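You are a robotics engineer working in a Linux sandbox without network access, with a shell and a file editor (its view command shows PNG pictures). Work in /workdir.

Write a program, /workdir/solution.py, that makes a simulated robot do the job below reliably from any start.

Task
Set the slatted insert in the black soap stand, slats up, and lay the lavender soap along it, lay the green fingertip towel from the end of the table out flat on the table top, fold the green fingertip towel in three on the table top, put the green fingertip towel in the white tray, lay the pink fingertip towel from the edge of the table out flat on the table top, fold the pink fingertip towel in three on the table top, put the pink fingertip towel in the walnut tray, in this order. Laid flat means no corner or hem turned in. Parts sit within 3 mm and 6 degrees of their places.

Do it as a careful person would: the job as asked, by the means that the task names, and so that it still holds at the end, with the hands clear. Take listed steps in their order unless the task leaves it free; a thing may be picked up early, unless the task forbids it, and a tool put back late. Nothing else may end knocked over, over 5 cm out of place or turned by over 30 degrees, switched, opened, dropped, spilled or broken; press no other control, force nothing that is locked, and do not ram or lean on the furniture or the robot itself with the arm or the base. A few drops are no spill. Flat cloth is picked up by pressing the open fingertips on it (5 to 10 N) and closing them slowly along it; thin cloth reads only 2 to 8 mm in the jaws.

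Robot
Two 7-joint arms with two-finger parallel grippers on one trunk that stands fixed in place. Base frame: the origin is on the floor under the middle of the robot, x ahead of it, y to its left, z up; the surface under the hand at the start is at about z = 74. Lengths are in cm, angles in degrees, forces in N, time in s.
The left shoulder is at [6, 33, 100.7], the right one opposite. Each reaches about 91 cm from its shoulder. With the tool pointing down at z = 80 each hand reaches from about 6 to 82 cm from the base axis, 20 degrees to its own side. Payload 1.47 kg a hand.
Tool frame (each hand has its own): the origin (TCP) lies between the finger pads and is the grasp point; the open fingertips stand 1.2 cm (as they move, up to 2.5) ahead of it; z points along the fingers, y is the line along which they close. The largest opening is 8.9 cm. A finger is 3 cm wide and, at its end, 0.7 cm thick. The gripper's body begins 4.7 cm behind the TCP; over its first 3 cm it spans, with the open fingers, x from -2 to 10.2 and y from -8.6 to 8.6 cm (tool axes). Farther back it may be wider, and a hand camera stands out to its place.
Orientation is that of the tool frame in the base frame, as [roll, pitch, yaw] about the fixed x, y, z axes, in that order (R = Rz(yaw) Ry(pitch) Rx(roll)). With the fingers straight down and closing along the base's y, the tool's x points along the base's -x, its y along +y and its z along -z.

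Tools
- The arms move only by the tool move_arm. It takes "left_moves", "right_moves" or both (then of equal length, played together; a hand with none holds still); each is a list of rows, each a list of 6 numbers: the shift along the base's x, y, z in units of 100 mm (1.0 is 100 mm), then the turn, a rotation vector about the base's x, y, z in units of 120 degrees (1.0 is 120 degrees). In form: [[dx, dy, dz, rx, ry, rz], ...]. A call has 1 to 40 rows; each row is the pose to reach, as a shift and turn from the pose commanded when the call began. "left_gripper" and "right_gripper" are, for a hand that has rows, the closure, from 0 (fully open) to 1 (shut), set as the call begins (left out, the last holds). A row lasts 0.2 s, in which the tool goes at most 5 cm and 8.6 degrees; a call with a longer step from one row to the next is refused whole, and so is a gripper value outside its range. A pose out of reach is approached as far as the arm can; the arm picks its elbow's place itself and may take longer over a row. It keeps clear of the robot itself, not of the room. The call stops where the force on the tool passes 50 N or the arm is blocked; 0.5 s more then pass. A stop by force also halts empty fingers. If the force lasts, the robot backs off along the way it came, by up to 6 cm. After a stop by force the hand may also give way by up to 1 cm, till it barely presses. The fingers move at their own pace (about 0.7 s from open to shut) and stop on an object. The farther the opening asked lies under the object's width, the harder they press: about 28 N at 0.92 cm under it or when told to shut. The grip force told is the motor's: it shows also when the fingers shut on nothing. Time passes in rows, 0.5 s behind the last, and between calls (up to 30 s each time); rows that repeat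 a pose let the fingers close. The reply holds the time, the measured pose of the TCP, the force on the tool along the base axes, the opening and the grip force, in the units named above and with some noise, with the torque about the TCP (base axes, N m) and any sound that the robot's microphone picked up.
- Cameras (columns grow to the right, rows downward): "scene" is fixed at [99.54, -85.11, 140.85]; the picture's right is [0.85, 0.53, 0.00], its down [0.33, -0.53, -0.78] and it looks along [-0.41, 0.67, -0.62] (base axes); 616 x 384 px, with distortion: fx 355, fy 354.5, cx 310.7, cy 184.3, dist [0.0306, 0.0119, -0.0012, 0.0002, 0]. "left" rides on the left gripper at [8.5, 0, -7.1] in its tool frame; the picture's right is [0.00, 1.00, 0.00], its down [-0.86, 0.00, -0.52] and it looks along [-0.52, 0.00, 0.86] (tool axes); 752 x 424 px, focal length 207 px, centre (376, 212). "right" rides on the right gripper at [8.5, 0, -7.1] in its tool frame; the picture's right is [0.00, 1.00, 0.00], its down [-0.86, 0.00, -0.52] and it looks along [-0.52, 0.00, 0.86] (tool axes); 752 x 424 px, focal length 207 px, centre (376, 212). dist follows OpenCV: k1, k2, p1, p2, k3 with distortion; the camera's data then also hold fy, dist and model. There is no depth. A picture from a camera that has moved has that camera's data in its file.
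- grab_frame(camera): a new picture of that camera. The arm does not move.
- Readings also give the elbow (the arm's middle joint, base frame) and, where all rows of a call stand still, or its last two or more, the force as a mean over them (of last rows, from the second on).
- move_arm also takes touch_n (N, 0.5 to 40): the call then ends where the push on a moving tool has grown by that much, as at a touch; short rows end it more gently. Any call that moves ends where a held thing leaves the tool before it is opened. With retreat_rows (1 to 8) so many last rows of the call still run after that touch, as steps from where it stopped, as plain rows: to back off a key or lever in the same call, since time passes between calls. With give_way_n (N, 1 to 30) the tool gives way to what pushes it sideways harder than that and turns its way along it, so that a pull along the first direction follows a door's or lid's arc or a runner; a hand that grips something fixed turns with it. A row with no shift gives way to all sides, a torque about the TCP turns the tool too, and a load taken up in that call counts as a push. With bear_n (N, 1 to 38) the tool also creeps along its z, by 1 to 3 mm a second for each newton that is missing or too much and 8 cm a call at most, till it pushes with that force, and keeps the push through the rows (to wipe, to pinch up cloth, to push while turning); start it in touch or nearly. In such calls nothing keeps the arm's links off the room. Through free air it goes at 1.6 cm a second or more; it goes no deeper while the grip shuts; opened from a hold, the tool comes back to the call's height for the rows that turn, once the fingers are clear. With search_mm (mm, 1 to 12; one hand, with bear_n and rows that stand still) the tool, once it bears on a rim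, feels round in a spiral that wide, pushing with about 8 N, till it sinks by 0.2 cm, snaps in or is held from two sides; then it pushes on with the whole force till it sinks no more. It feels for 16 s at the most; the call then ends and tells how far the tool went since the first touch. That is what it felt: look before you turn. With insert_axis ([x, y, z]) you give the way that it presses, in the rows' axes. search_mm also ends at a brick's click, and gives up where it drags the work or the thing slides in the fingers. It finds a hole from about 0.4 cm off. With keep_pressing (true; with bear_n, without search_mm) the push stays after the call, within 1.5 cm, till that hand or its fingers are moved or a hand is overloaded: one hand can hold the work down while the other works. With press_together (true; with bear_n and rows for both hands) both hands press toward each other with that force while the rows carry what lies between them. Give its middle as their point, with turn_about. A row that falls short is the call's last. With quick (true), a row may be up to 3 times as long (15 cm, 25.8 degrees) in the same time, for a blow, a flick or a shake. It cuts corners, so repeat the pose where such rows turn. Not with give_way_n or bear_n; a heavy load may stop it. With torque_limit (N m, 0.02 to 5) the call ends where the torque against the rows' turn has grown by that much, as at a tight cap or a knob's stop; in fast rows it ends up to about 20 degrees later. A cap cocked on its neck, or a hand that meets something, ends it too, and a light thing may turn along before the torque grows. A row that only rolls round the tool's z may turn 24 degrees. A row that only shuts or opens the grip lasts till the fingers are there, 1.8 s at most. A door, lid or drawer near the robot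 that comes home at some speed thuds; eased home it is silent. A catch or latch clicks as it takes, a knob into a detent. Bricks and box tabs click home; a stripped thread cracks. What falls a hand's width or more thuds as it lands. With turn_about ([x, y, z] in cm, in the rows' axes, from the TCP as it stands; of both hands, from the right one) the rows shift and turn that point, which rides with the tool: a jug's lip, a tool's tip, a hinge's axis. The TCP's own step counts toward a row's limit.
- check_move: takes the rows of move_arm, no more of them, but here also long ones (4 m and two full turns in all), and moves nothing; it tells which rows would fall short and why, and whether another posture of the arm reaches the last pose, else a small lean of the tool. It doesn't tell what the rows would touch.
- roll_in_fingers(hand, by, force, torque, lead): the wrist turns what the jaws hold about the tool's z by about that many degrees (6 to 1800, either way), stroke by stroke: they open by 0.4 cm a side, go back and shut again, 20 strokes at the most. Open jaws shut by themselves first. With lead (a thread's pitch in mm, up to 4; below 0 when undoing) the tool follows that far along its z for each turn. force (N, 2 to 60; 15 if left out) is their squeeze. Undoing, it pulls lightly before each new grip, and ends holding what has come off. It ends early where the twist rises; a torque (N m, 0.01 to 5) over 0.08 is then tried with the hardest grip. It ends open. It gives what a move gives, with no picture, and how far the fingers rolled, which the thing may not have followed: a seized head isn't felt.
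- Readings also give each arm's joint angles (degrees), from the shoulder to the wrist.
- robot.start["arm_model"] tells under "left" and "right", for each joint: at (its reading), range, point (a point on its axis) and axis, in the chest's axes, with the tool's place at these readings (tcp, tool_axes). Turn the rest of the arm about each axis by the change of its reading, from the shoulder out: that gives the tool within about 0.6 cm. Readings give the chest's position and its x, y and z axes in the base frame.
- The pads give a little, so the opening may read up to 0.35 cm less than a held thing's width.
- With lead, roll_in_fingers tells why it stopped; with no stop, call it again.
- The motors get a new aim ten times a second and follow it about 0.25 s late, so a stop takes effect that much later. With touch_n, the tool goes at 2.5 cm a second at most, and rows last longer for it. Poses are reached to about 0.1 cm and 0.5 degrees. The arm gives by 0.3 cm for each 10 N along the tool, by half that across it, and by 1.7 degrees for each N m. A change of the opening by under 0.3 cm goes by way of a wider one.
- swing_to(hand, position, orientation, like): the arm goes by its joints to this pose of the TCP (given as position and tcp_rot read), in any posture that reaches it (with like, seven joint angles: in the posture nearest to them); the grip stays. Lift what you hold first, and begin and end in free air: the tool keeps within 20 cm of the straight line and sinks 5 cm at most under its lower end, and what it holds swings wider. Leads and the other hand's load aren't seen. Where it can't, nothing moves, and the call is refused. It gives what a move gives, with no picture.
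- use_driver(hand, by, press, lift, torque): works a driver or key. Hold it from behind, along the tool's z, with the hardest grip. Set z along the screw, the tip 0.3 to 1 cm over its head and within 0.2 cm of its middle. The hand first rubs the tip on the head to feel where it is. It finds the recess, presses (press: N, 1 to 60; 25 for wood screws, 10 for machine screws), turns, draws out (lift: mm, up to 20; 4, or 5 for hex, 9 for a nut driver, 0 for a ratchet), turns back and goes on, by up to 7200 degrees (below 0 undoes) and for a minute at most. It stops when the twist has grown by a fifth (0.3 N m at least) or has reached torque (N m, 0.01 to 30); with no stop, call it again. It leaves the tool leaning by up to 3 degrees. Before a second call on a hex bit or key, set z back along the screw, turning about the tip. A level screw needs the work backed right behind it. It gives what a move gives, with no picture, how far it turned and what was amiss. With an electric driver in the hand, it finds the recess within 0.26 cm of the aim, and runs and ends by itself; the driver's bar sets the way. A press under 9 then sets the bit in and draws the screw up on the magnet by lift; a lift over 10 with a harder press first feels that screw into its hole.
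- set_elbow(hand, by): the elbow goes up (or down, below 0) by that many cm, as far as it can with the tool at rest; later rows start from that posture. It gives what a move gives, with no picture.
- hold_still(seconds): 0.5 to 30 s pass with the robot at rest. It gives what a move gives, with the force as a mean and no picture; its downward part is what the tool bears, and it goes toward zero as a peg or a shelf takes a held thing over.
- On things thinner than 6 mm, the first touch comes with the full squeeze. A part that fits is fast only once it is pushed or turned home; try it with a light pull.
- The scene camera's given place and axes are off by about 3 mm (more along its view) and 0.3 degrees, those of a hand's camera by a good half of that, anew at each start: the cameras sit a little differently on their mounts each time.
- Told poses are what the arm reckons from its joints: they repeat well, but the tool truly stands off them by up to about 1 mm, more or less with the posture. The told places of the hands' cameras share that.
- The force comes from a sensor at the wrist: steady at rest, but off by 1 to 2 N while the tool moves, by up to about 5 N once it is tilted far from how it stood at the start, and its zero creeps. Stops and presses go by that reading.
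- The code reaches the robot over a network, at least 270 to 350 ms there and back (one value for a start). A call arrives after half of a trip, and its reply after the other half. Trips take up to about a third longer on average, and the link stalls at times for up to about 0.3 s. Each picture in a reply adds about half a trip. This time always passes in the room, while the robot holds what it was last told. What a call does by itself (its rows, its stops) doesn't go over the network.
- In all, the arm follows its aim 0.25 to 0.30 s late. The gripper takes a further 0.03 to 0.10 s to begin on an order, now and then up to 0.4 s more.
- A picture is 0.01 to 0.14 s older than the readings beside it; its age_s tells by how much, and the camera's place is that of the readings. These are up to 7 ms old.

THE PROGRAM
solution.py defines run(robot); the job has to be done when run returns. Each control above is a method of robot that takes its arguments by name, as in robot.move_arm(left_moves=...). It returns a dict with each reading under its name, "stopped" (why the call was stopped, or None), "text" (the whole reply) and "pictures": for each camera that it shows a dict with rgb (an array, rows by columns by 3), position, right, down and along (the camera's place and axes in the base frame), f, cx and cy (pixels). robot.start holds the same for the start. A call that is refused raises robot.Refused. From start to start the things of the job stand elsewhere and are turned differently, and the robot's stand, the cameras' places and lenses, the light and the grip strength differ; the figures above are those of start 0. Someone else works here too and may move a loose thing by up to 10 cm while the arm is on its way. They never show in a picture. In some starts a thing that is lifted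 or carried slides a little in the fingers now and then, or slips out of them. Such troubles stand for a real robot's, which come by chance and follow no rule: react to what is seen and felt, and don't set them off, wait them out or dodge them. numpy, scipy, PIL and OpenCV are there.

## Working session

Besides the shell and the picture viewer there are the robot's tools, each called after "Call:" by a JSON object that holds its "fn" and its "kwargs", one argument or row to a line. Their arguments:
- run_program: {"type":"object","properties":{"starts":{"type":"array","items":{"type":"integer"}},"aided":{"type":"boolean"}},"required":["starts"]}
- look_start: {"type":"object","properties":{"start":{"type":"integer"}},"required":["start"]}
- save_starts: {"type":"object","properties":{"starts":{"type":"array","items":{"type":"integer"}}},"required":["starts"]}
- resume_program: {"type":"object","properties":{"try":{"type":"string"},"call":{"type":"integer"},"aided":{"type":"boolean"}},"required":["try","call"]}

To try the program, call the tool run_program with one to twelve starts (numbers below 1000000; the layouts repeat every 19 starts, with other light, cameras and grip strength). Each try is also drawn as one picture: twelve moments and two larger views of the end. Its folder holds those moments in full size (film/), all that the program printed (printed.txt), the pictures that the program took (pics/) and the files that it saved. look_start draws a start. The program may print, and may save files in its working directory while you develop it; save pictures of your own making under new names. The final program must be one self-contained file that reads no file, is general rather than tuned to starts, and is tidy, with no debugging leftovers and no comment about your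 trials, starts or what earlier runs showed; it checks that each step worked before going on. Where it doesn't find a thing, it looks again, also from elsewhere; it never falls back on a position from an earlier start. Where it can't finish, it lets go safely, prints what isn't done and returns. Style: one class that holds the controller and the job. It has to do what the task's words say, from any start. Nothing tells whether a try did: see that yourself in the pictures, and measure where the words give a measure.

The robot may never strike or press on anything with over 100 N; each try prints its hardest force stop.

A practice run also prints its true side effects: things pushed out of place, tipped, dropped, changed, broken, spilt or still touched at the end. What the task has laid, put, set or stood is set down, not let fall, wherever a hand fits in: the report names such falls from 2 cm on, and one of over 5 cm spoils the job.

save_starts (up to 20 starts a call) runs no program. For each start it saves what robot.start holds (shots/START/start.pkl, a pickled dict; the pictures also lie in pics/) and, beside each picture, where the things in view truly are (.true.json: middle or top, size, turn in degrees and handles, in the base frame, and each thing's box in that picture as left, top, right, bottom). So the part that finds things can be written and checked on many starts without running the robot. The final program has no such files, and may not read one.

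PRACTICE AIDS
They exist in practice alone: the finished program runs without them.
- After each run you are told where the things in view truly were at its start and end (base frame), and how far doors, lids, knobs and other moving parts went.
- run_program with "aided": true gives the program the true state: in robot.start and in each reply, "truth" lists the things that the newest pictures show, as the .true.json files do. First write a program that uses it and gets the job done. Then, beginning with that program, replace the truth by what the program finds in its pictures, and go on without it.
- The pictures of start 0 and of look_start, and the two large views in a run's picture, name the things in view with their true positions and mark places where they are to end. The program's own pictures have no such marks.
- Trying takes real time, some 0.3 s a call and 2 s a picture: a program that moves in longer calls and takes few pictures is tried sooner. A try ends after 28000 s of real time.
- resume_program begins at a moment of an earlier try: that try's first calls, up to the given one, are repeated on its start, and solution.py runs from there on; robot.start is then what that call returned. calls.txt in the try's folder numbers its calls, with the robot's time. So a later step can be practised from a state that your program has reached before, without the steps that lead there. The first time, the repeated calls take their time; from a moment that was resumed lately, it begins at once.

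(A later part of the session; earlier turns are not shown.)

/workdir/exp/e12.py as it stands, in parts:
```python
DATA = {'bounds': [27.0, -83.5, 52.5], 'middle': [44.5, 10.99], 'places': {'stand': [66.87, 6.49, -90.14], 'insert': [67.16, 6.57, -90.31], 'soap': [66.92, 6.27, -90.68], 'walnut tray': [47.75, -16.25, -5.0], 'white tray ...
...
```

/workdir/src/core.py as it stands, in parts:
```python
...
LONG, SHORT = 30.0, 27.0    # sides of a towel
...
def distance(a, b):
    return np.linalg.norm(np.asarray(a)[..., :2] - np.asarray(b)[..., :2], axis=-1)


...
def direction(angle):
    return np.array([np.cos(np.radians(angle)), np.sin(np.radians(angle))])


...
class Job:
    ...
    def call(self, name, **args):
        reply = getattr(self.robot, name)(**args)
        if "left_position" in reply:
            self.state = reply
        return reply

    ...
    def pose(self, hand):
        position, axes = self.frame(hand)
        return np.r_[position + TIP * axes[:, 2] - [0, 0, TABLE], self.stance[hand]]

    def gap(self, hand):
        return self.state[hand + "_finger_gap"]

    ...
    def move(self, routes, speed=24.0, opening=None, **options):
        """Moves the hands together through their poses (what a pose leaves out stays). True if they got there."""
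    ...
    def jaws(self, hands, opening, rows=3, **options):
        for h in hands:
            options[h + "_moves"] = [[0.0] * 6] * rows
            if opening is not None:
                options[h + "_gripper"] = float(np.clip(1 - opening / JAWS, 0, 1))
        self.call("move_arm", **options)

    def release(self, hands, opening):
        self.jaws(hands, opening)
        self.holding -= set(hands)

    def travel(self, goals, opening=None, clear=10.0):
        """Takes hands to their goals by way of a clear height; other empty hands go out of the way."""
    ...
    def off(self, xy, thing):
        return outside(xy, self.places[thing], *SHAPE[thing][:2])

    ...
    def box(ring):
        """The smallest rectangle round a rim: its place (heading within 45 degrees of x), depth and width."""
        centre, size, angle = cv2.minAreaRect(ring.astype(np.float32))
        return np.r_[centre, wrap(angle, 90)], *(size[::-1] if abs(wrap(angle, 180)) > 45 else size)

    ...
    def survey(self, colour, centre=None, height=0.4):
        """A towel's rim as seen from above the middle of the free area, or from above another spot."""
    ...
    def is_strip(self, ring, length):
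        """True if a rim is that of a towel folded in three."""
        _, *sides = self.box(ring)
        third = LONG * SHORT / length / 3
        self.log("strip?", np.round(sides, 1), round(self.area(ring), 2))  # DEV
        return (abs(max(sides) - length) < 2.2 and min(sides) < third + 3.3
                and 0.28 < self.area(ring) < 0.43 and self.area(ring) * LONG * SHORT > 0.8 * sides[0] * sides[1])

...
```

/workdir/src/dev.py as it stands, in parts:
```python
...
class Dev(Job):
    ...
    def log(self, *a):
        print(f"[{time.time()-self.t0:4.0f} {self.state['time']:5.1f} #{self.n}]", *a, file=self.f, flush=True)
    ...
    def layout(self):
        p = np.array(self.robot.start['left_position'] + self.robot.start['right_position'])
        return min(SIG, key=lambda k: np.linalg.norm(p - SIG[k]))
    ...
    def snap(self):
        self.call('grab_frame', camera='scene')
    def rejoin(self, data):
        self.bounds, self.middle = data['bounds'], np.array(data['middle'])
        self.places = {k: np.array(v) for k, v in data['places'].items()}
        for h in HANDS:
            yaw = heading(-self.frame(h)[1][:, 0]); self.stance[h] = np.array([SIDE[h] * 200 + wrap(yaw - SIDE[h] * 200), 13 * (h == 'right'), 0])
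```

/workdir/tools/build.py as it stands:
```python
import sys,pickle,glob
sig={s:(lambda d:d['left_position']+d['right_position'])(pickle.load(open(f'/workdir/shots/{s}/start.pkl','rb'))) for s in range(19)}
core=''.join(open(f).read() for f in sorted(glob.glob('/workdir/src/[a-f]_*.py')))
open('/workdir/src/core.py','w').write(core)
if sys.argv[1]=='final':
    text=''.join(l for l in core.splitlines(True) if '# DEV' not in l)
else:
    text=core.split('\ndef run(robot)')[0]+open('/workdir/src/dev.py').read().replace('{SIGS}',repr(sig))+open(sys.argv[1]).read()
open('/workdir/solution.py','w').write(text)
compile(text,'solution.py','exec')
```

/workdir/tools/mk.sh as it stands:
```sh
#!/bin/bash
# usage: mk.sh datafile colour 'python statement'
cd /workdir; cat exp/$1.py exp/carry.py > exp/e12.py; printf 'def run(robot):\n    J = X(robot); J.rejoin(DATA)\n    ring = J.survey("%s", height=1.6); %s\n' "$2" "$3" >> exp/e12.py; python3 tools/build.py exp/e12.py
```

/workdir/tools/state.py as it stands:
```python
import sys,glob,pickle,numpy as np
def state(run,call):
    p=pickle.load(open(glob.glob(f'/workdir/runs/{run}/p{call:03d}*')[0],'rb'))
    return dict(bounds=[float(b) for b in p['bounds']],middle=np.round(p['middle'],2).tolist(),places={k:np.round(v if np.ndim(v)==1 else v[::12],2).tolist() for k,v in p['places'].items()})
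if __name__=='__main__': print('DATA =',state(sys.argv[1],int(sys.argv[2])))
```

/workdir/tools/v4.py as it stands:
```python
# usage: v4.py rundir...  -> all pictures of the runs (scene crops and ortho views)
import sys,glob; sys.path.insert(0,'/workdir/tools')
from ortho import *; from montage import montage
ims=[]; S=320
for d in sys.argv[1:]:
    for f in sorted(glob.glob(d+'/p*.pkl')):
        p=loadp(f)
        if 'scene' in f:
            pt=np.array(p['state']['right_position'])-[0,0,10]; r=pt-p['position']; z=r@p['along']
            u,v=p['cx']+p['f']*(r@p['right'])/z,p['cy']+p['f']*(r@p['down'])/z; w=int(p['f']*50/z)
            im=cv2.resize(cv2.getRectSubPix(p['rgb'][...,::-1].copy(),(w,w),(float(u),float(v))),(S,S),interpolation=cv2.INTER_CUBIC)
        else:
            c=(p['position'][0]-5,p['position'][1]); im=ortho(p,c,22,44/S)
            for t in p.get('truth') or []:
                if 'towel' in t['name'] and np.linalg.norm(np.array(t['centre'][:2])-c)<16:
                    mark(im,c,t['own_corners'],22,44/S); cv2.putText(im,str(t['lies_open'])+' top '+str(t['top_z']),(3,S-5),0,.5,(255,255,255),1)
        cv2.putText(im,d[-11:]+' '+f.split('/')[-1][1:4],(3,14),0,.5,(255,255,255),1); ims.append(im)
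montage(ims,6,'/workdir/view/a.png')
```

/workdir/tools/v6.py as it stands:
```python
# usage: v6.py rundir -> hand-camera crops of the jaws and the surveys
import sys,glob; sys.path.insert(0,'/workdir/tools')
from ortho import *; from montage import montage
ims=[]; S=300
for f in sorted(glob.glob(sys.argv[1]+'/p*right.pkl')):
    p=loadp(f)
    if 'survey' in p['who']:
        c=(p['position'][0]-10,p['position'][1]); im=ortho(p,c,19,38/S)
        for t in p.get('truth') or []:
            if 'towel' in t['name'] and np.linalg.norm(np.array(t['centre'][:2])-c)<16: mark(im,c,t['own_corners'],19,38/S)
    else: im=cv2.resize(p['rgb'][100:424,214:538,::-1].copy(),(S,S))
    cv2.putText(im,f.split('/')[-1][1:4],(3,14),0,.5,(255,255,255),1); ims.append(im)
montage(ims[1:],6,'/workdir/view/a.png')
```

```bash
cd /workdir; cat > exp/scoop.py <<'E'

class X(Dev):
    def vary(self):
        self.k = getattr(self, 'k', self.layout()) + 1
        self.far, self.deep = ((36, 2.0), (44, 1.2))[self.k % 2]
    def trial(self, ring, side, case, colour):
        c, g, r, f, s, stages = case
        place, D, W = self.box(ring); a = place[2]
        out = side * direction(a + 90); spot = ring[(ring - place[:2]) @ out > W / 2 - 3].mean(0)
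        end = spot + (W / 2 - (spot - place[:2]) @ out) * out
        spot = end + (c - g / 2 * np.cos(np.radians(r))) * out
        self.travel({'right': [*spot, 3.2, -180 + a, 0, r * side]}, g)
        self.move({'right': [[*spot, -0.3]]}, speed=2.5, touch_n=4)
        if s:
            spot = spot - s * out
            self.move({'right': [[*spot, self.pose('right')[2]]]}, speed=2.5, bear_n=f)
        for o in stages: self.jaws(['right'], o, bear_n=f)
        self.holding.add('right'); g0 = self.gap('right')
        self.move({'right': [[*(spot - 6 * out), 10, -180 + a, 0, 0]]}, speed=14); self.tag = 'lift'; self.call('grab_frame', camera='right')
        cs = [t['own_corners'] for t in self.truth if 'towel' in t['name'] and distance(t['centre'], place) < 14]
        z = sorted(round(p[2] - 74, 1) for p in cs[0])[2:] if cs else None
        self.log('TRIAL', case, side, g0, self.gap('right'), z)
        self.move({'right': [[*(end - 4.2 * out), 2.2]]}, speed=10)
        self.release(['right'], 4.5)
        return self.survey(colour, height=1.6), f"{g0} {z[0] if z else None}"
    def trials(self, ring, cases, colour='green'):
        for n, case in enumerate(cases):
            side = -1 if self.off(ring, 'walnut tray').min() > 4.5 + 2 * (n % 2) else 1
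            ring, res = self.trial(ring, side, case, colour); print(case, side, res)
E
python3 tools/state.py 013_start71 142 > exp/d71p.py
cat exp/d71p.py exp/scoop.py > exp/e14.py; cat >> exp/e14.py <<'E'
A=(1.0,6.4,18,6,0,(0,)); B=(1.2,7,22,6,2.0,(0,)); C=(1.0,7,13,12,0,(0,)); D=(1.0,7,20,8,0,(4.5,2.5,0)); E=(1.2,6,30,5,3.5,(0,))
def run(robot):
    J = X(robot); J.rejoin(DATA)
    J.trials(J.survey('pink', height=1.6), [A,B,C,D,E,E,D,C,B,A,B,C,D,E], 'pink')
E
python3 tools/build.py exp/e14.py
```

```text
(no output)
```

Call:
{"fn": "resume_program", "kwargs": {
  "try": "013_start71",
  "call": 142,
  "aided": true
}}

```text
start 71: the program ran to its end; ended at 685 s after 145 calls; force stops 0; side effects: none; picture: runs/020_start71/film.png
truly, at the start (base frame, cm): slatted insert middle [67.2, 23.1, 74.8], turned -61.0 degrees; lavender soap middle [71.4, -10.4, 75.1], turned 173.0 degrees; fingertip towel middle [63.7, 40.3, 76.5], its own corners [[68.6, 39.5, 74.3], [63.5, 31.4, 74.3], [56.8, 32.4, 74.3], [71.7, 44.6, 74.3]], 23% lying open; table top top [70.0, -15.5, 74.0], turned -90.0 degrees; tray white top [51.9, -36.3, 74.6], turned -9.0 degrees; fingertip towel middle [40.0, 38.2, 76.0], its own corners [[43.3, 45.8, 74.3], [49.0, 37.9, 74.3], [28.0, 33.2, 74.3], [41.1, 43.4, 76.7]], 34% lying open; tray walnut top [47.8, -16.2, 74.6], turned -5.0 degrees; walnut tray middle [47.8, -16.2, 75.3], turned -5.0 degrees; soap stand middle [67.0, 6.5, 74.9], turned -90.0 degrees; white tray middle [51.9, -36.3, 75.3], turned -9.0 degrees
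truly, at the end (base frame, cm): slatted insert middle [67.0, 6.5, 75.8], turned -90.0 degrees; lavender soap middle [67.0, 6.4, 77.8], turned -90.0 degrees; fingertip towel middle [53.7, -36.8, 75.8], its own corners [[40.1, -39.4, 75.8], [43.1, -29.9, 74.9], [60.7, -33.8, 74.9], [66.4, -42.2, 77.2]], 34% lying open; table top top [70.0, -15.5, 74.0], turned -90.0 degrees; tray white top [51.9, -36.3, 74.6], turned -9.0 degrees; fingertip towel middle [35.7, 15.1, 74.9], its own corners [[40.7, 29.5, 75.9], [38.2, 0.3, 76.2], [30.7, 0.5, 74.3], [31.6, 30.0, 74.3]], 37% lying open; tray walnut top [47.8, -16.2, 74.6], turned -5.0 degrees; soap stand middle [67.0, 6.5, 74.9], turned -90.0 degrees; walnut tray middle [47.8, -16.2, 75.3], turned -5.0 degrees
(1.0, 6.4, 18, 6, 0, (0,)) -1 1.21 9.7
(1.2, 7, 22, 6, 2.0, (0,)) 1 1.25 10.3
(1.0, 7, 13, 12, 0, (0,)) -1 1.25 9.7
(1.0, 7, 20, 8, 0, (4.5, 2.5, 0)) 1 1.25 10.3
(1.2, 6, 30, 5, 3.5, (0,)) -1 1.09 9.1
(1.2, 6, 30, 5, 3.5, (0,)) 1 1.17 10.9
(1.0, 7, 20, 8, 0, (4.5, 2.5, 0)) -1 1.25 9.8
(1.0, 7, 13, 12, 0, (0,)) -1 1.29 10.3
(1.2, 7, 22, 6, 2.0, (0,)) -1 1.13 9.3
(1.0, 6.4, 18, 6, 0, (0,)) 1 1.21 10.1
(1.2, 7, 22, 6, 2.0, (0,)) -1 1.09 9.5
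(1.0, 7, 13, 12, 0, (0,)) 1 1.29 10.0
(1.0, 7, 20, 8, 0, (4.5, 2.5, 0)) -1 1.25 9.4
(1.2, 6, 30, 5, 3.5, (0,)) -1 1.25 9.3
```

```bash
cd /workdir; d=$(ls -d runs/* | tail -1); sed -i 's/montage(ims\[1:\],6/montage(ims[1:],8/; s/S=300/S=230/' tools/v6.py; python3 tools/v6.py $d
```

```text
(no output)
```

View /workdir/view/a.png

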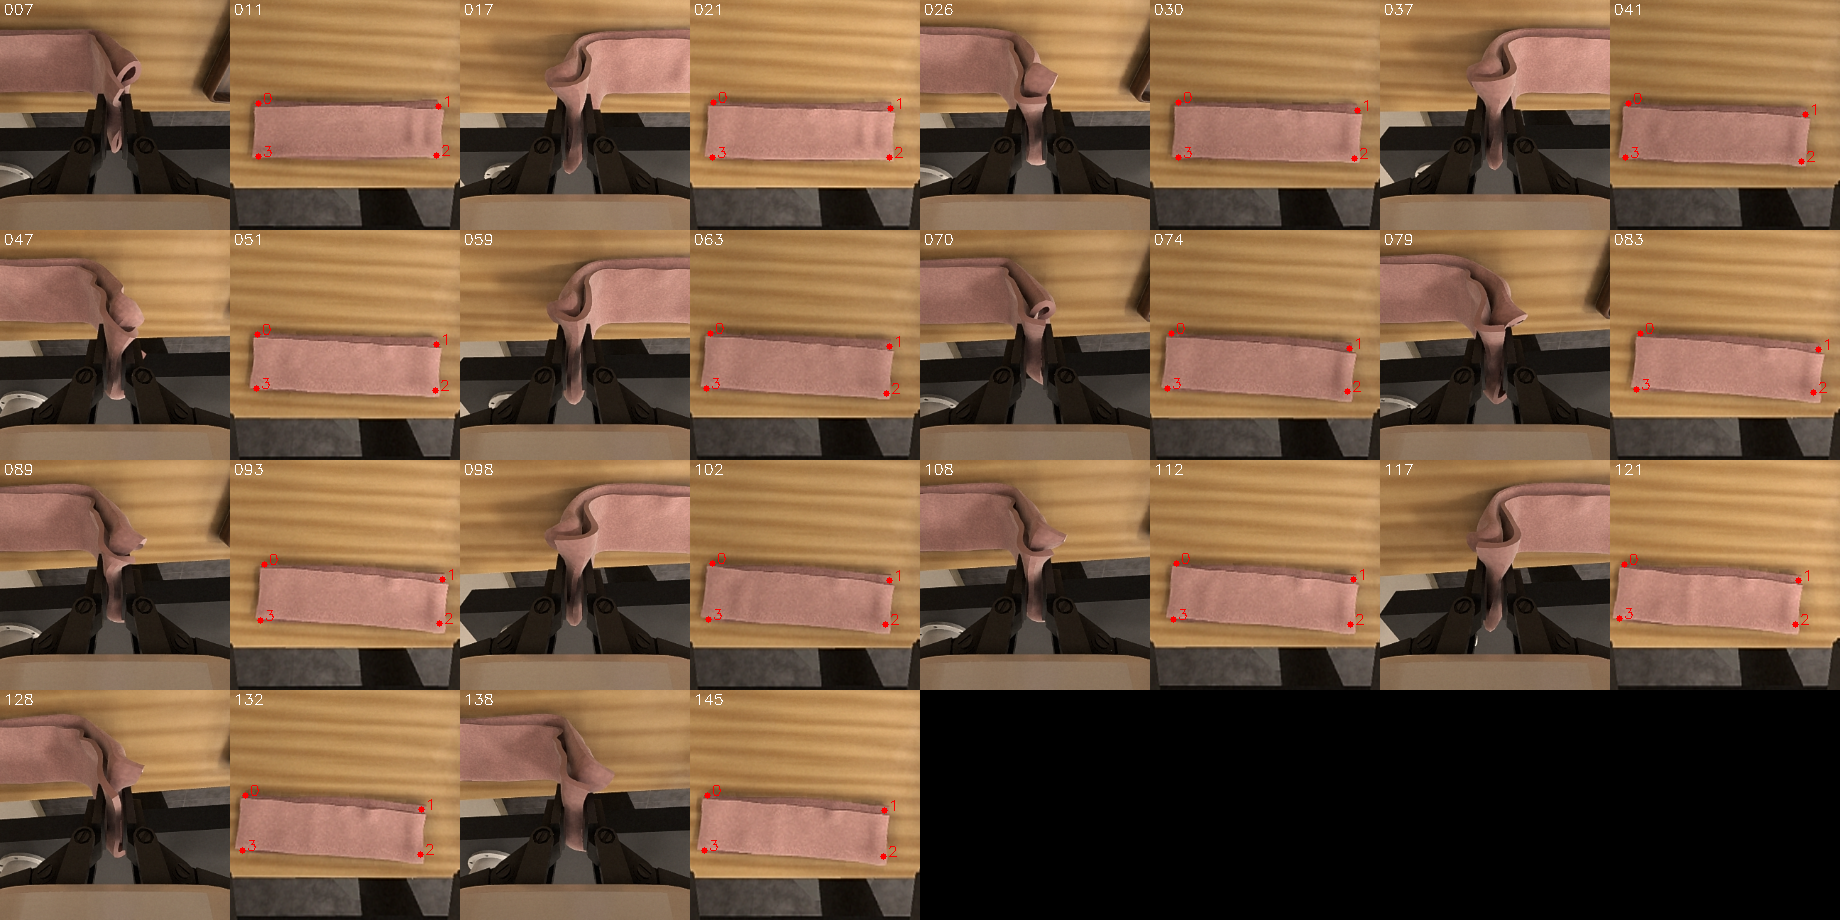

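```bash
cd /workdir; cat >> exp/carry.py <<'E'
    def carry(self, routes, speed=16):
        ok = True
        for k in range(len(routes['right'])):
            ok = ok and super().carry({'right': routes['right'][k:k + 1]}, speed)
            self.snap(); self.log('corners', [t['own_corners'] for t in self.truth if 'towel' in t['name'] and distance(t['centre'], self.pose('right')) < 20][:1])
        return ok
E
tools/mk.sh d71 green 'J.colour="green"; print(J.put_in_tray("green", 27))'
```

```text
(no output)
```

Call:
{"fn": "resume_program", "kwargs": {
  "try": "013_start71",
  "call": 78,
  "aided": true
}}

```text
start 71: the program ran to its end; ended at 262 s after 31 calls; force stops 0; side effects: none; picture: runs/021_start71/film.png
truly, at the start (base frame, cm): slatted insert middle [67.2, 23.1, 74.8], turned -61.0 degrees; lavender soap middle [71.4, -10.4, 75.1], turned 173.0 degrees; fingertip towel middle [63.7, 40.3, 76.5], its own corners [[68.6, 39.5, 74.3], [63.5, 31.4, 74.3], [56.8, 32.4, 74.3], [71.7, 44.6, 74.3]], 23% lying open; table top top [70.0, -15.5, 74.0], turned -90.0 degrees; tray white top [51.9, -36.3, 74.6], turned -9.0 degrees; fingertip towel middle [40.0, 38.2, 76.0], its own corners [[43.3, 45.8, 74.3], [49.0, 37.9, 74.3], [28.0, 33.2, 74.3], [41.1, 43.4, 76.7]], 34% lying open; tray walnut top [47.8, -16.2, 74.6], turned -5.0 degrees; walnut tray middle [47.8, -16.2, 75.3], turned -5.0 degrees; soap stand middle [67.0, 6.5, 74.9], turned -90.0 degrees; white tray middle [51.9, -36.3, 75.3], turned -9.0 degrees
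truly, at the end (base frame, cm): slatted insert middle [67.0, 6.5, 75.8], turned -90.0 degrees; lavender soap middle [67.0, 6.4, 77.8], turned -90.0 degrees; fingertip towel middle [50.7, -35.4, 75.7], its own corners [[65.6, -33.6, 75.0], [52.0, -42.0, 74.9], [36.4, -25.0, 76.8], [40.5, -30.6, 75.7]], 46% lying open; table top top [70.0, -15.5, 74.0], turned -90.0 degrees; tray white top [51.9, -36.3, 74.6], turned -9.0 degrees; fingertip towel middle [40.0, 38.2, 76.0], its own corners [[43.3, 45.8, 74.3], [49.0, 37.9, 74.3], [28.0, 33.2, 74.3], [41.1, 43.4, 76.7]], 34% lying open; tray walnut top [47.8, -16.2, 74.6], turned -5.0 degrees; white tray middle [51.9, -36.3, 75.3], turned -9.0 degrees; walnut tray middle [47.8, -16.2, 75.3], turned -5.0 degrees
False
```

```bash
cd /workdir; d=$(ls -d runs/* | tail -1); python3 tools/v4.py $d; cut -c1-170 $d/log.txt | grep -v " pic " | sed 's/ F\[[^]]*\]//g' | sed -n 7,22p
```

```text
[  15 223.4 #8] mv pinch<scoop_up 7 R[36.3, -0.6, 0.7] g6.4 stopped in row 7 (right hand): TOUCH
[  21 225.9 #9] mv pinch<scoop_up 3 R[36.3, -0.3, 0.7] g1.09 
[  26 227.7 #10] mv carry<carry 4 R[36.3, 5.2, 9.7] g1.05 
[  27 227.7 #11] corners [[[40.6, 3.7, 85.3], [31.9, 3.5, 83.4], [31.4, 24.2, 74.3], [40.8, 23.8, 76.0]]]
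[  33 230.6 #12] mv carry<carry 7 R[39.3, 5.2, 29.0] g1.05 
[  34 230.6 #13] corners [[[43.6, 3.8, 104.7], [35.0, 3.4, 102.6], [33.7, 5.6, 75.9], [43.2, 8.7, 78.9]]]
[  43 234.9 #14] mv carry<carry 13 R[23.5, -32.1, 29.0] g0.94 
[  44 234.9 #15] corners [[[25.3, -27.9, 104.6], [25.4, -37.5, 91.1], [23.3, -24.2, 72.6], [21.0, -27.1, 78.7]]]
[  50 238.3 #16] mv carry<carry 9 R[23.4, -32.1, 10.0] g0.94 
[  51 238.3 #17] corners [[[25.2, -27.9, 85.7], [25.0, -37.8, 72.3], [22.7, -24.2, 53.7], [20.8, -27.3, 59.8]]]
[  57 241.8 #18] mv carry<carry 9 R[42.2, -35.0, 7.0] g0.94 
[  58 241.8 #19] corners [[[44.0, -30.8, 82.5], [32.4, -39.3, 74.4], [22.5, -24.1, 63.3], [23.3, -28.3, 69.2]]]
[  64 244.8 #20] mv carry<carry 7 R[55.8, -36.9, 5.0] g0.94 
[  65 244.8 #21] corners [[[57.2, -32.8, 81.1], [45.5, -41.0, 74.9], [30.5, -24.4, 74.3], [34.2, -30.0, 77.9]]]
[  69 247.1 #22] mv carry<carry 4 R[62.8, -38.0, 4.5] g0.94 
[  70 247.1 #23] corners [[[64.1, -33.8, 80.6], [52.1, -42.0, 74.9], [36.4, -25.0, 76.8], [40.5, -30.6, 75.7]]]
```

View /workdir/view/a.png

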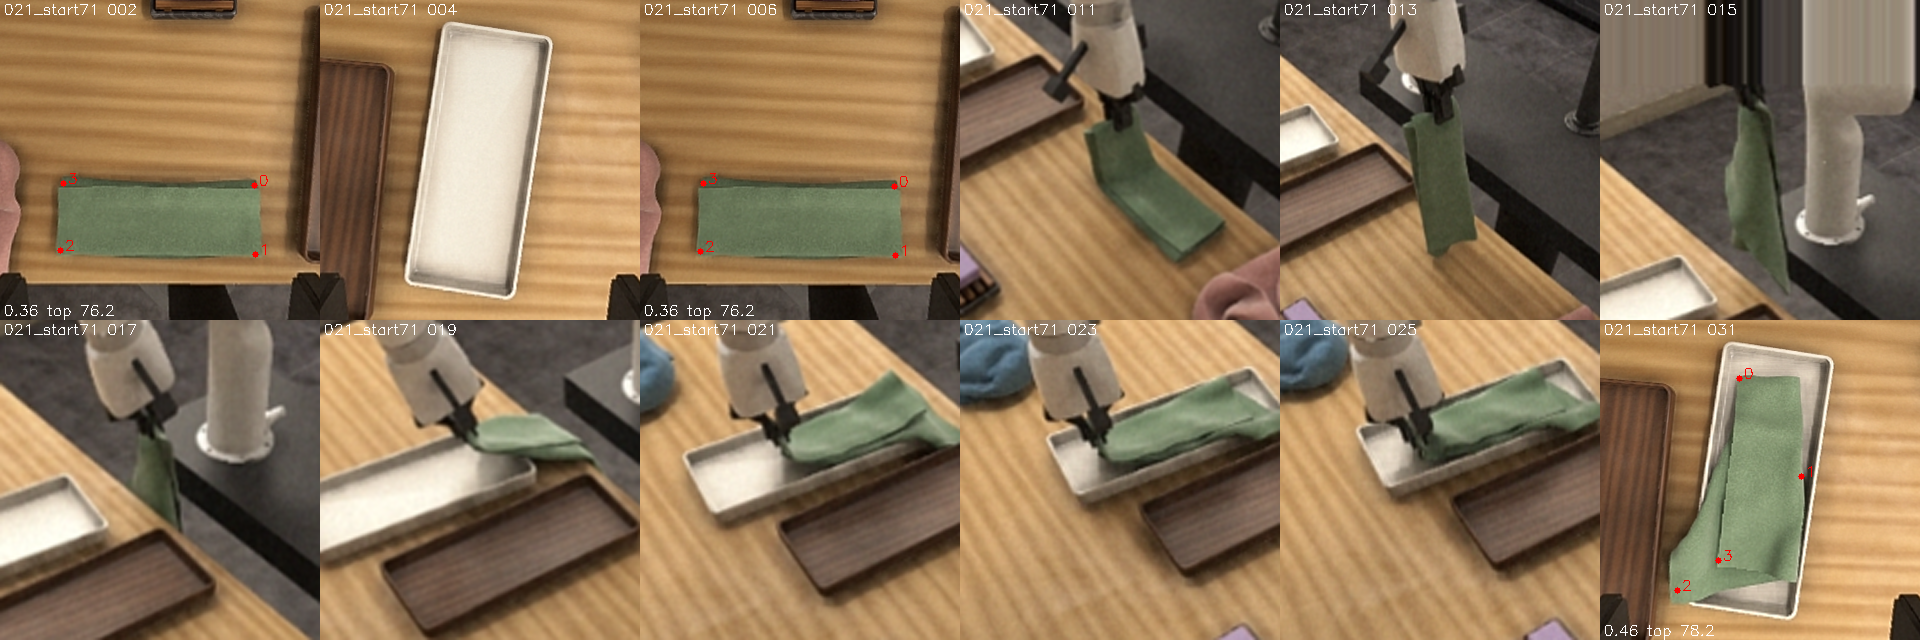

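```bash
cd /workdir; python3 - <<'E'
s=open('exp/scoop.py').read()
a=s.index("        self.move({'right': [[*(spot - 6 * out), 10"); b=s.index("    def trials")
s=s[:a]+'''        L = LONG if W > 28.8 else SHORT; hang = self.middle + [-4, 0]
        self.move({'right': [[*(spot - 6 * out), 10, -180 + a, 0, 0], [*hang, L + 2]]}, speed=16); self.tag = 'lift'; self.call('grab_frame', camera='right')
        g1 = self.gap('right')
        self.move({'right': [[*(hang + [-6, -12]), L + 2, -180 - 70 * side], [*(hang + [4, 8]), L + 4, -180], [*(hang + [-6, -12]), L + 2, -180 - 70 * side], [*hang, L + 2, -180]]}, speed=24)
        self.jaws(['right'], None, rows=10); self.snap()
        cs = [t['own_corners'] for t in self.truth if 'towel' in t['name'] and distance(t['centre'], hang) < 8]
        z = sorted(round(p[2] - 74 - self.pose('right')[2], 1) for p in cs[0])[2:] if cs else None
        self.log('TRIAL', case, side, g0, g1, self.gap('right'), z)
        res = f"{g0} {g1} {self.gap('right')} {z}"
        o = side * np.array([0, 1.0]); mid = np.array([self.bounds[0] + 10, self.middle[1]]); h = L - 3
        self.move({'right': [[*(mid + (u - L / 2) * o), z] for u, z in ((-6, h + 4), (-5, h), (2, h - 3), (h - 6, 6), (h + 0.5, 3.5), (h - 0.5, 2.2))]}, speed=12)
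        self.release(['right'], 4.5)
        return self.survey(colour, height=1.6), res
'''+s[b:]
s=s.replace("print(case, side, res)","print(case, side, res)\n            if not self.is_strip(ring, LONG if self.box(ring)[2] > 28.8 else SHORT): break")
open('exp/scoop.py','w').write(s)
E
cat exp/d71.py exp/scoop.py > exp/e14.py; cat >> exp/e14.py <<'E'
W=(0.7,8.8,12,8,0,(0,)); W2=(0.7,8.8,16,8,0,(6,3.5,0)); F=(1.5,6.2,16,6,0,(0,)); B=(1.2,7,22,6,2.0,(0,)); C=(1.0,7,13,12,0,(0,))
def run(robot):
    J = X(robot); J.rejoin(DATA)
    J.trials(J.survey('green', height=1.6), [W2,W,C,B,F], 'green')
E
python3 tools/build.py exp/e14.py
```

```text
(no output)
```

Call:
{"fn": "resume_program", "kwargs": {
  "try": "013_start71",
  "call": 78,
  "aided": true
}}

```text
start 71: the program ran to its end; ended at 397 s after 65 calls; force stops 0; side effects: none; picture: runs/022_start71/film.png
truly, at the start (base frame, cm): slatted insert middle [67.2, 23.1, 74.8], turned -61.0 degrees; lavender soap middle [71.4, -10.4, 75.1], turned 173.0 degrees; fingertip towel middle [63.7, 40.3, 76.5], its own corners [[68.6, 39.5, 74.3], [63.5, 31.4, 74.3], [56.8, 32.4, 74.3], [71.7, 44.6, 74.3]], 23% lying open; table top top [70.0, -15.5, 74.0], turned -90.0 degrees; tray white top [51.9, -36.3, 74.6], turned -9.0 degrees; fingertip towel middle [40.0, 38.2, 76.0], its own corners [[43.3, 45.8, 74.3], [49.0, 37.9, 74.3], [28.0, 33.2, 74.3], [41.1, 43.4, 76.7]], 34% lying open; tray walnut top [47.8, -16.2, 74.6], turned -5.0 degrees; walnut tray middle [47.8, -16.2, 75.3], turned -5.0 degrees; soap stand middle [67.0, 6.5, 74.9], turned -90.0 degrees; white tray middle [51.9, -36.3, 75.3], turned -9.0 degrees
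truly, at the end (base frame, cm): slatted insert middle [67.0, 6.5, 75.8], turned -90.0 degrees; lavender soap middle [67.0, 6.4, 77.8], turned -90.0 degrees; fingertip towel middle [38.1, 10.2, 75.0], its own corners [[42.2, -3.1, 76.2], [33.8, 0.0, 74.3], [43.7, 22.3, 74.3], [40.8, 23.3, 76.7]], 40% lying open; table top top [70.0, -15.5, 74.0], turned -90.0 degrees; tray white top [51.9, -36.3, 74.6], turned -9.0 degrees; fingertip towel middle [39.9, 38.0, 75.9], its own corners [[43.4, 45.7, 74.3], [49.1, 37.5, 74.3], [27.9, 33.3, 74.3], [40.9, 43.3, 77.2]], 34% lying open; tray walnut top [47.8, -16.2, 74.6], turned -5.0 degrees; soap stand middle [67.0, 6.5, 74.9], turned -90.0 degrees; walnut tray middle [47.8, -16.2, 75.3], turned -5.0 degrees
(0.7, 8.8, 16, 8, 0, (6, 3.5, 0)) -1 1.17 1.05 0.97 [-0.5, 2.8]
(0.7, 8.8, 12, 8, 0, (0,)) 1 1.4 1.29 1.21 [-0.1, 2.2]
(1.0, 7, 13, 12, 0, (0,)) -1 1.13 0.94 0.86 [0.3, 2.7]
(1.2, 7, 22, 6, 2.0, (0,)) 1 1.4 1.29 1.13 [-0.5, 2.4]
(1.5, 6.2, 16, 6, 0, (0,)) -1 0.97 0.9 0.9 [-8.8, 2.8]
```

```bash
cd /workdir; d=$(ls -d runs/* | tail -1); sed -i 's/montage(ims\[1:\],8/montage(ims[1:],6/; s/S=230/S=300/' tools/v6.py; python3 tools/v6.py $d
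```

```text
(no output)
```

View /workdir/view/a.png

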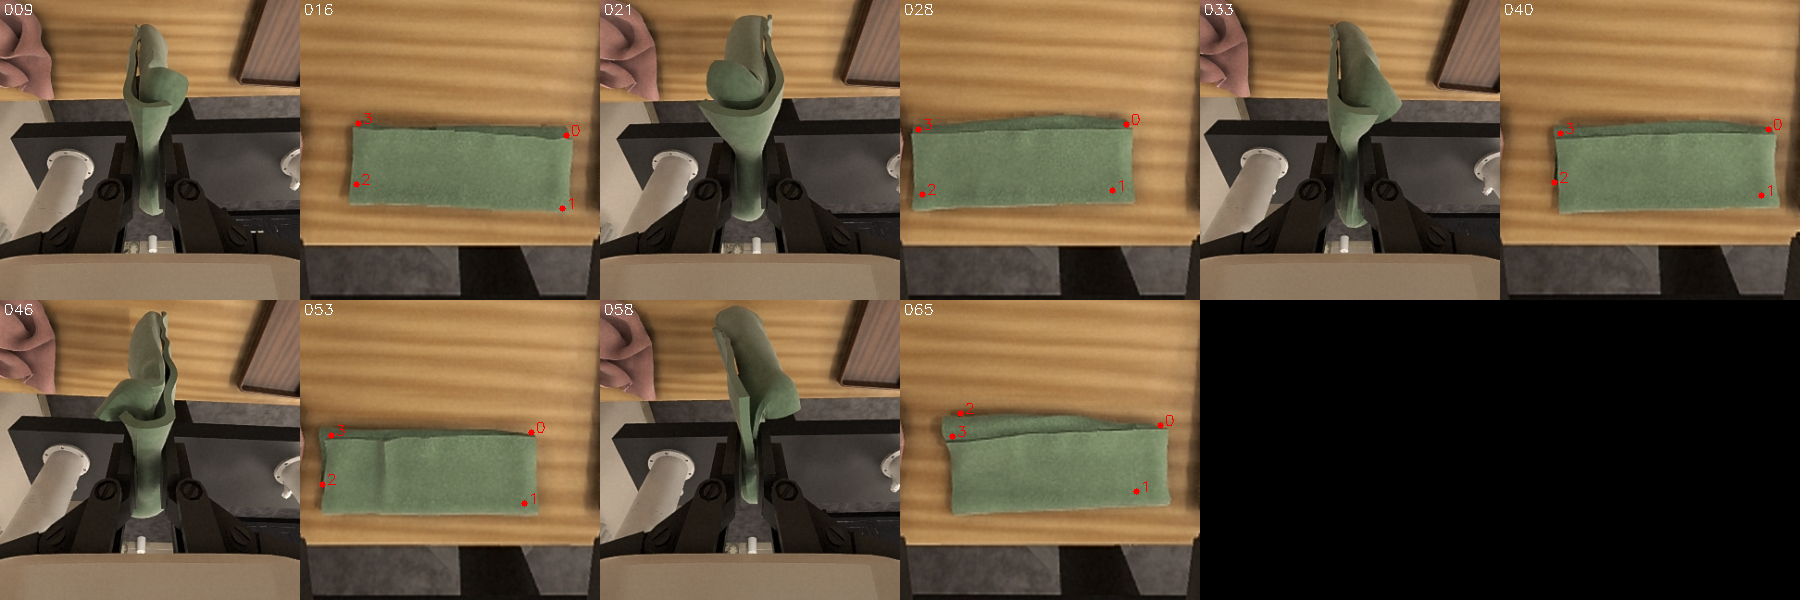

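```bash
cd /workdir && ls && ls src exp tools && wc -l src/*.py && cat src/a_base.py
```

```text
exp
lab.py
pics
runs
shots
solution.py
src
src_011
src_013
start0
tools
view
exp:
carry.py
d57.py
d71.py
d71p.py
e1.py
e10.py
e11.py
e12.py
e13.py
e14.py
e2.py
e3.py
e4.py
e5.py
e6.py
e7.py
e8.py
e9.py
fold.py
scoop.py

src:
a_base.py
b_eye.py
c_parts.py
core.py
core_old.py
d_cloth.py
dev.py
e_fold.py
eye.py

tools:
build.py
colors.py
kin.py
last.sh
mk.sh
montage.py
ortho.py
rings.py
state.py
t_bias.py
t_final.py
t_find.py
t_fit.py
t_hem.py
t_hem2.py
t_over.py
t_pinch.py
t_pink.py
t_pinkmove.py
t_ring.py
t_shade.py
t_soap.py
t_stand.py
t_tray.py
t_wal.py
t_wall.py
tab.py
v1.py
v2.py
v3.py
v4.py
v5.py
v6.py
v7.py
   220 src/a_base.py
   177 src/b_eye.py
   161 src/c_parts.py
   933 src/core.py
   379 src/core_old.py
   240 src/d_cloth.py
    49 src/dev.py
   135 src/e_fold.py
    84 src/eye.py
  2378 total
"""Sets up the soap stand, then lays out, folds and puts away the two fingertip towels."""
import contextlib
import itertools

import cv2
import numpy as np
from scipy import ndimage
from scipy.spatial.transform import Rotation

HANDS = ("left", "right")
SIDE = {"left": 1, "right": -1}
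SHOULDER = {"left": np.array([6.0, 33.0, 100.7]), "right": np.array([6.0, -33.0, 100.7])}
TABLE = 74.0      # height of the table top
TIP = 2.45        # the shut fingertips stand this far ahead of the TCP
JAWS = 8.88       # largest opening
REACH = 63.0      # largest stretch of an arm, see Job.stretch_of
RAISED = {"left": 42.0, "right": 34.0}    # least x of a raised hand, so that its elbow does not swing far out
LONG, SHORT = 30.0, 27.0    # sides of a towel

# Length, width, height and the radius of the edges.
SHAPE = {"stand": (11.2, 7.1, 1.8, 0.3), "insert": (10.0, 5.6, 1.7, 0.05), "soap": (6.8, 4.2, 2.2, 0.6),
         "walnut tray": (34.5, 14.5, 2.6, 0.3), "white tray": (34.5, 14.5, 2.6, 0.3)}
# Height of a part's foot in the stand, and of the fingertips over its foot when it is gripped.
SEAT = {"insert": 1.0, "soap": 2.7}
GRIP = {"insert": 0.7, "soap": 0.45}
# Tints (log R/G, log B/G, log G) against the wood of the table, and how far they spread.
TINT = {"stand": ((-0.19, 0.36, -0.65), (0.1, 0.18, 0.6)), "soap": ((-0.09, 0.62, 0.08), (0.09, 0.16, 0.4)),
        "walnut tray": ((0.04, 0.22, -0.55), (0.2, 0.12, 0.27)), "white tray": ((-0.22, 0.39, 0.55), (0.1, 0.18, 0.45))}
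CLOTH = {"green": np.array([-0.38, 0.15, -0.22]), "pink": np.array([0.04, 0.33, 0.05])}
TRAY = {"green": "white tray", "pink": "walnut tray"}
# Places (x, y) and pitch of the left and the right hand for a look over the whole table.
VIEWPOINTS = (((50, 20, 25), (47, -30, 10)), ((44, 12, 10), (52, -42, 25)), ((54, 0, 25), (45, -55, 10)))


def unit(v):
    return np.asarray(v, float) / max(np.linalg.norm(v), 1e-9)


def distance(a, b):
    return np.linalg.norm(np.asarray(a)[..., :2] - np.asarray(b)[..., :2], axis=-1)


def heading(v):
    return np.degrees(np.arctan2(v[1], v[0]))


def direction(angle):
    return np.array([np.cos(np.radians(angle)), np.sin(np.radians(angle))])


def wrap(angle, period=360.0):
    return (angle + period / 2) % period - period / 2


def turn(axis, angle):
    return Rotation.from_rotvec(np.radians(angle) * np.asarray(axis, float)).as_matrix()


def box_corners(place, length, width):
    along, across = length / 2 * direction(place[2]), width / 2 * direction(place[2] + 90)
    return place[:2] + np.array([along - across, along + across, across - along, -along - across])


def outside(points, place, length, width):
    """How far the points lie outside a rectangle; below zero inside it."""
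    offset = points - place[:2]
    return np.maximum(np.abs(offset @ direction(place[2])) - length / 2, np.abs(offset @ direction(place[2] + 90)) - width / 2)


class Job:
    """The controller and the job.

    A pose is (x, y, height of the fingertips over the table, yaw, pitch, roll); a place is (x, y, heading).
    """

    def __init__(self, robot):
        self.robot = robot
        self.state = robot.start
        self.stance = {h: np.array([SIDE[h] * 180.0, 0, 0]) for h in HANDS}    # yaw, pitch and roll, with whole turns kept
        self.holding = set()
        self.places = {}
        self.bounds = None     # near edge, right end and left end of the table
        self.middle = None     # middle of the free part of the table
        self.shading = None    # x, y and brightness of points on the towel seen last

    # ------------------------------------------------------------------ moving

    def call(self, name, **args):
        reply = getattr(self.robot, name)(**args)
        if "left_position" in reply:
            self.state = reply
        return reply

    def frame(self, hand):
        return (np.array(self.state[hand + "_position"], float),
                Rotation.from_euler("xyz", self.state[hand + "_tcp_rot"], degrees=True).as_matrix())

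    def pose(self, hand):
        position, axes = self.frame(hand)
        return np.r_[position + TIP * axes[:, 2] - [0, 0, TABLE], self.stance[hand]]

    def gap(self, hand):
        return self.state[hand + "_finger_gap"]

    @staticmethod
    def axes_of(pose):
        return Rotation.from_euler("ZYX", np.r_[pose[3:], 0][:3], degrees=True).as_matrix() @ np.diag([-1.0, 1, -1])

    @staticmethod
    def stretch_of(hand, pose, axes):
        """How far the shoulder is from the wrist's bend when the fingertips are at this pose."""
        arm = np.add(pose[:3], [0, 0, TABLE]) - (24.7 + TIP) * axes[:, 2] - SHOULDER[hand]
        along = arm @ axes[:, 2]
        return np.hypot(along, np.sqrt(max(arm @ arm - along ** 2, 0)) - 7.6)

    def tool_frame(self, hand, pose):
        """The TCP and the tool's axes for a pose; the tool leans outward as far as the reach needs."""
        tip, axes = pose[:3] + [0, 0, TABLE], self.axes_of(pose)
        if self.stretch_of(hand, pose, axes) > REACH:
            across = unit(np.cross(tip - SHOULDER[hand], [0, 0, 1]))
            low, high = 0.0, 50.0
            for _ in range(10):
                lean = (low + high) / 2
                low, high = (lean, high) if self.stretch_of(hand, pose, turn(across, lean) @ axes) > REACH else (low, lean)
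            axes = turn(across, high) @ axes
        return tip - TIP * axes[:, 2], axes

    def rows_for(self, routes, speed):
        """Cuts routes into rows: for each row and hand the TCP, the tool's axes and the stance."""
        last = {h: self.pose(h) for h in routes}
        before = {h: self.frame(h) for h in routes}
        rows = []
        for leg in zip(*routes.values()):
            goal = {h: np.r_[point, last[h][len(point):]] for h, point in zip(routes, leg)}
            steps = int(max(max(np.linalg.norm((goal[h] - last[h])[:3]) / (0.2 * speed),
                                np.linalg.norm((goal[h] - last[h])[3:]) / 8.3) for h in routes)) + 1
            for share in np.arange(1, steps + 1) / steps:
                pose = {h: last[h] + share * (goal[h] - last[h]) for h in routes}
                after = {h: self.tool_frame(h, pose[h]) for h in routes}
                shift = {h: after[h][0] - before[h][0] for h in routes}
                spin = {h: Rotation.from_matrix(after[h][1] @ before[h][1].T).as_rotvec(degrees=True) for h in routes}
                parts = int(max(max(np.linalg.norm(shift[h]) / 4.95, np.linalg.norm(spin[h]) / 8.5) for h in routes)) + 1
                rows += [{h: (before[h][0] + part * shift[h], turn(spin[h], part) @ before[h][1], pose[h][3:]) for h in routes}
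                         for part in np.arange(1, parts + 1) / parts]
                before = after
            last = goal
        return rows

    def move(self, routes, speed=24.0, opening=None, **options):
        """Moves the hands together through their poses (what a pose leaves out stays). True if they got there."""
        rows = self.rows_for(routes, speed)
        origin = {h: self.frame(h) for h in routes}
        for first in range(0, len(rows), 40):
            batch, args = rows[first:first + 40], dict(options)
            for h in routes:
                args[h + "_moves"] = [((row[h][0] - origin[h][0]) / 10).tolist()
                                      + (Rotation.from_matrix(row[h][1] @ origin[h][1].T).as_rotvec(degrees=True) / 120).tolist()
                                      for row in batch]
                if opening is not None and h not in self.holding:
                    args[h + "_gripper"] = float(np.clip(1 - opening / JAWS, 0, 1))
            reply = self.call("move_arm", **args)
            origin = batch[-1]
            short = reply["stopped"] or "approached as far" in reply["text"]
            if short:
                origin = min(batch, key=lambda row: sum(np.linalg.norm(row[h][0] - self.frame(h)[0])
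                                                        + 10 * np.linalg.norm(row[h][1] - self.frame(h)[1]) for h in routes))
            self.stance.update({h: origin[h][2] for h in routes})
            if short:
                return False
        return True

    def jaws(self, hands, opening, rows=3, **options):
        for h in hands:
            options[h + "_moves"] = [[0.0] * 6] * rows
            if opening is not None:
                options[h + "_gripper"] = float(np.clip(1 - opening / JAWS, 0, 1))
        self.call("move_arm", **options)

    def release(self, hands, opening):
        self.jaws(hands, opening)
        self.holding -= set(hands)

    def travel(self, goals, opening=None, clear=10.0):
        """Takes hands to their goals by way of a clear height; other empty hands go out of the way."""
        goals = {h: goals.get(h) or self.parked(h) for h in HANDS if h in goals or h not in self.holding}
        for attempt in range(2):
            wound_up = (any(abs(self.state[h + "_joint angles"][2]) > 60 for h in HANDS)
                        or self.bounds and self.state["left_elbow"][1] > max(self.bounds[2] + 8, 38))
            if (attempt or wound_up) and not self.holding:
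                self.take_posture()
            routes = {}
            for h, goal in goals.items():
                now = self.pose(h)
                rise = max(now[2], clear) if distance(now, goal) > 3 else now[2]
                routes[h] = [[*now[:2], rise], [*goal[:2], max(goal[2], min(rise, clear)), *np.r_[goal[3:], 0, 0][:3]], goal]
            if self.move(routes, opening=opening):
                return True
            if self.holding:
                break
        return False

    def parked(self, hand):
        return [42, np.clip(self.middle[1] + SIDE[hand] * 38, -60, self.bounds[2] - 3), 25, SIDE[hand] * 180, 0]

    @staticmethod
    def yaw_for(hand, closing, near=205):
        """The yaw at which the jaws close along this heading."""
        near *= SIDE[hand]
        return near + wrap(closing - 90 - near, 180)

    def take_posture(self):
        """Brings both arms into an elbow-up posture with the wrists mid-range."""
        for h in sorted(HANDS, key=lambda h: SIDE[h] * self.pose(h)[1]):
            rise = 18 - self.pose(h)[2]
            if rise > 1:
                self.call("move_arm", **{h + "_moves": [[0, 0, rise * k / 50, 0, 0, 0] for k in range(1, 6)]})
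            with contextlib.suppress(self.robot.Refused):
                self.call("swing_to", hand=h, position=[44.0, SIDE[h] * 22.0, 104.0], orientation=[180.0, 0.0, 0.0],
                          like=[16, -18, 0, 125, 0, 73, 16])
                self.stance[h] = np.array([SIDE[h] * 180.0, 0, 0])
```

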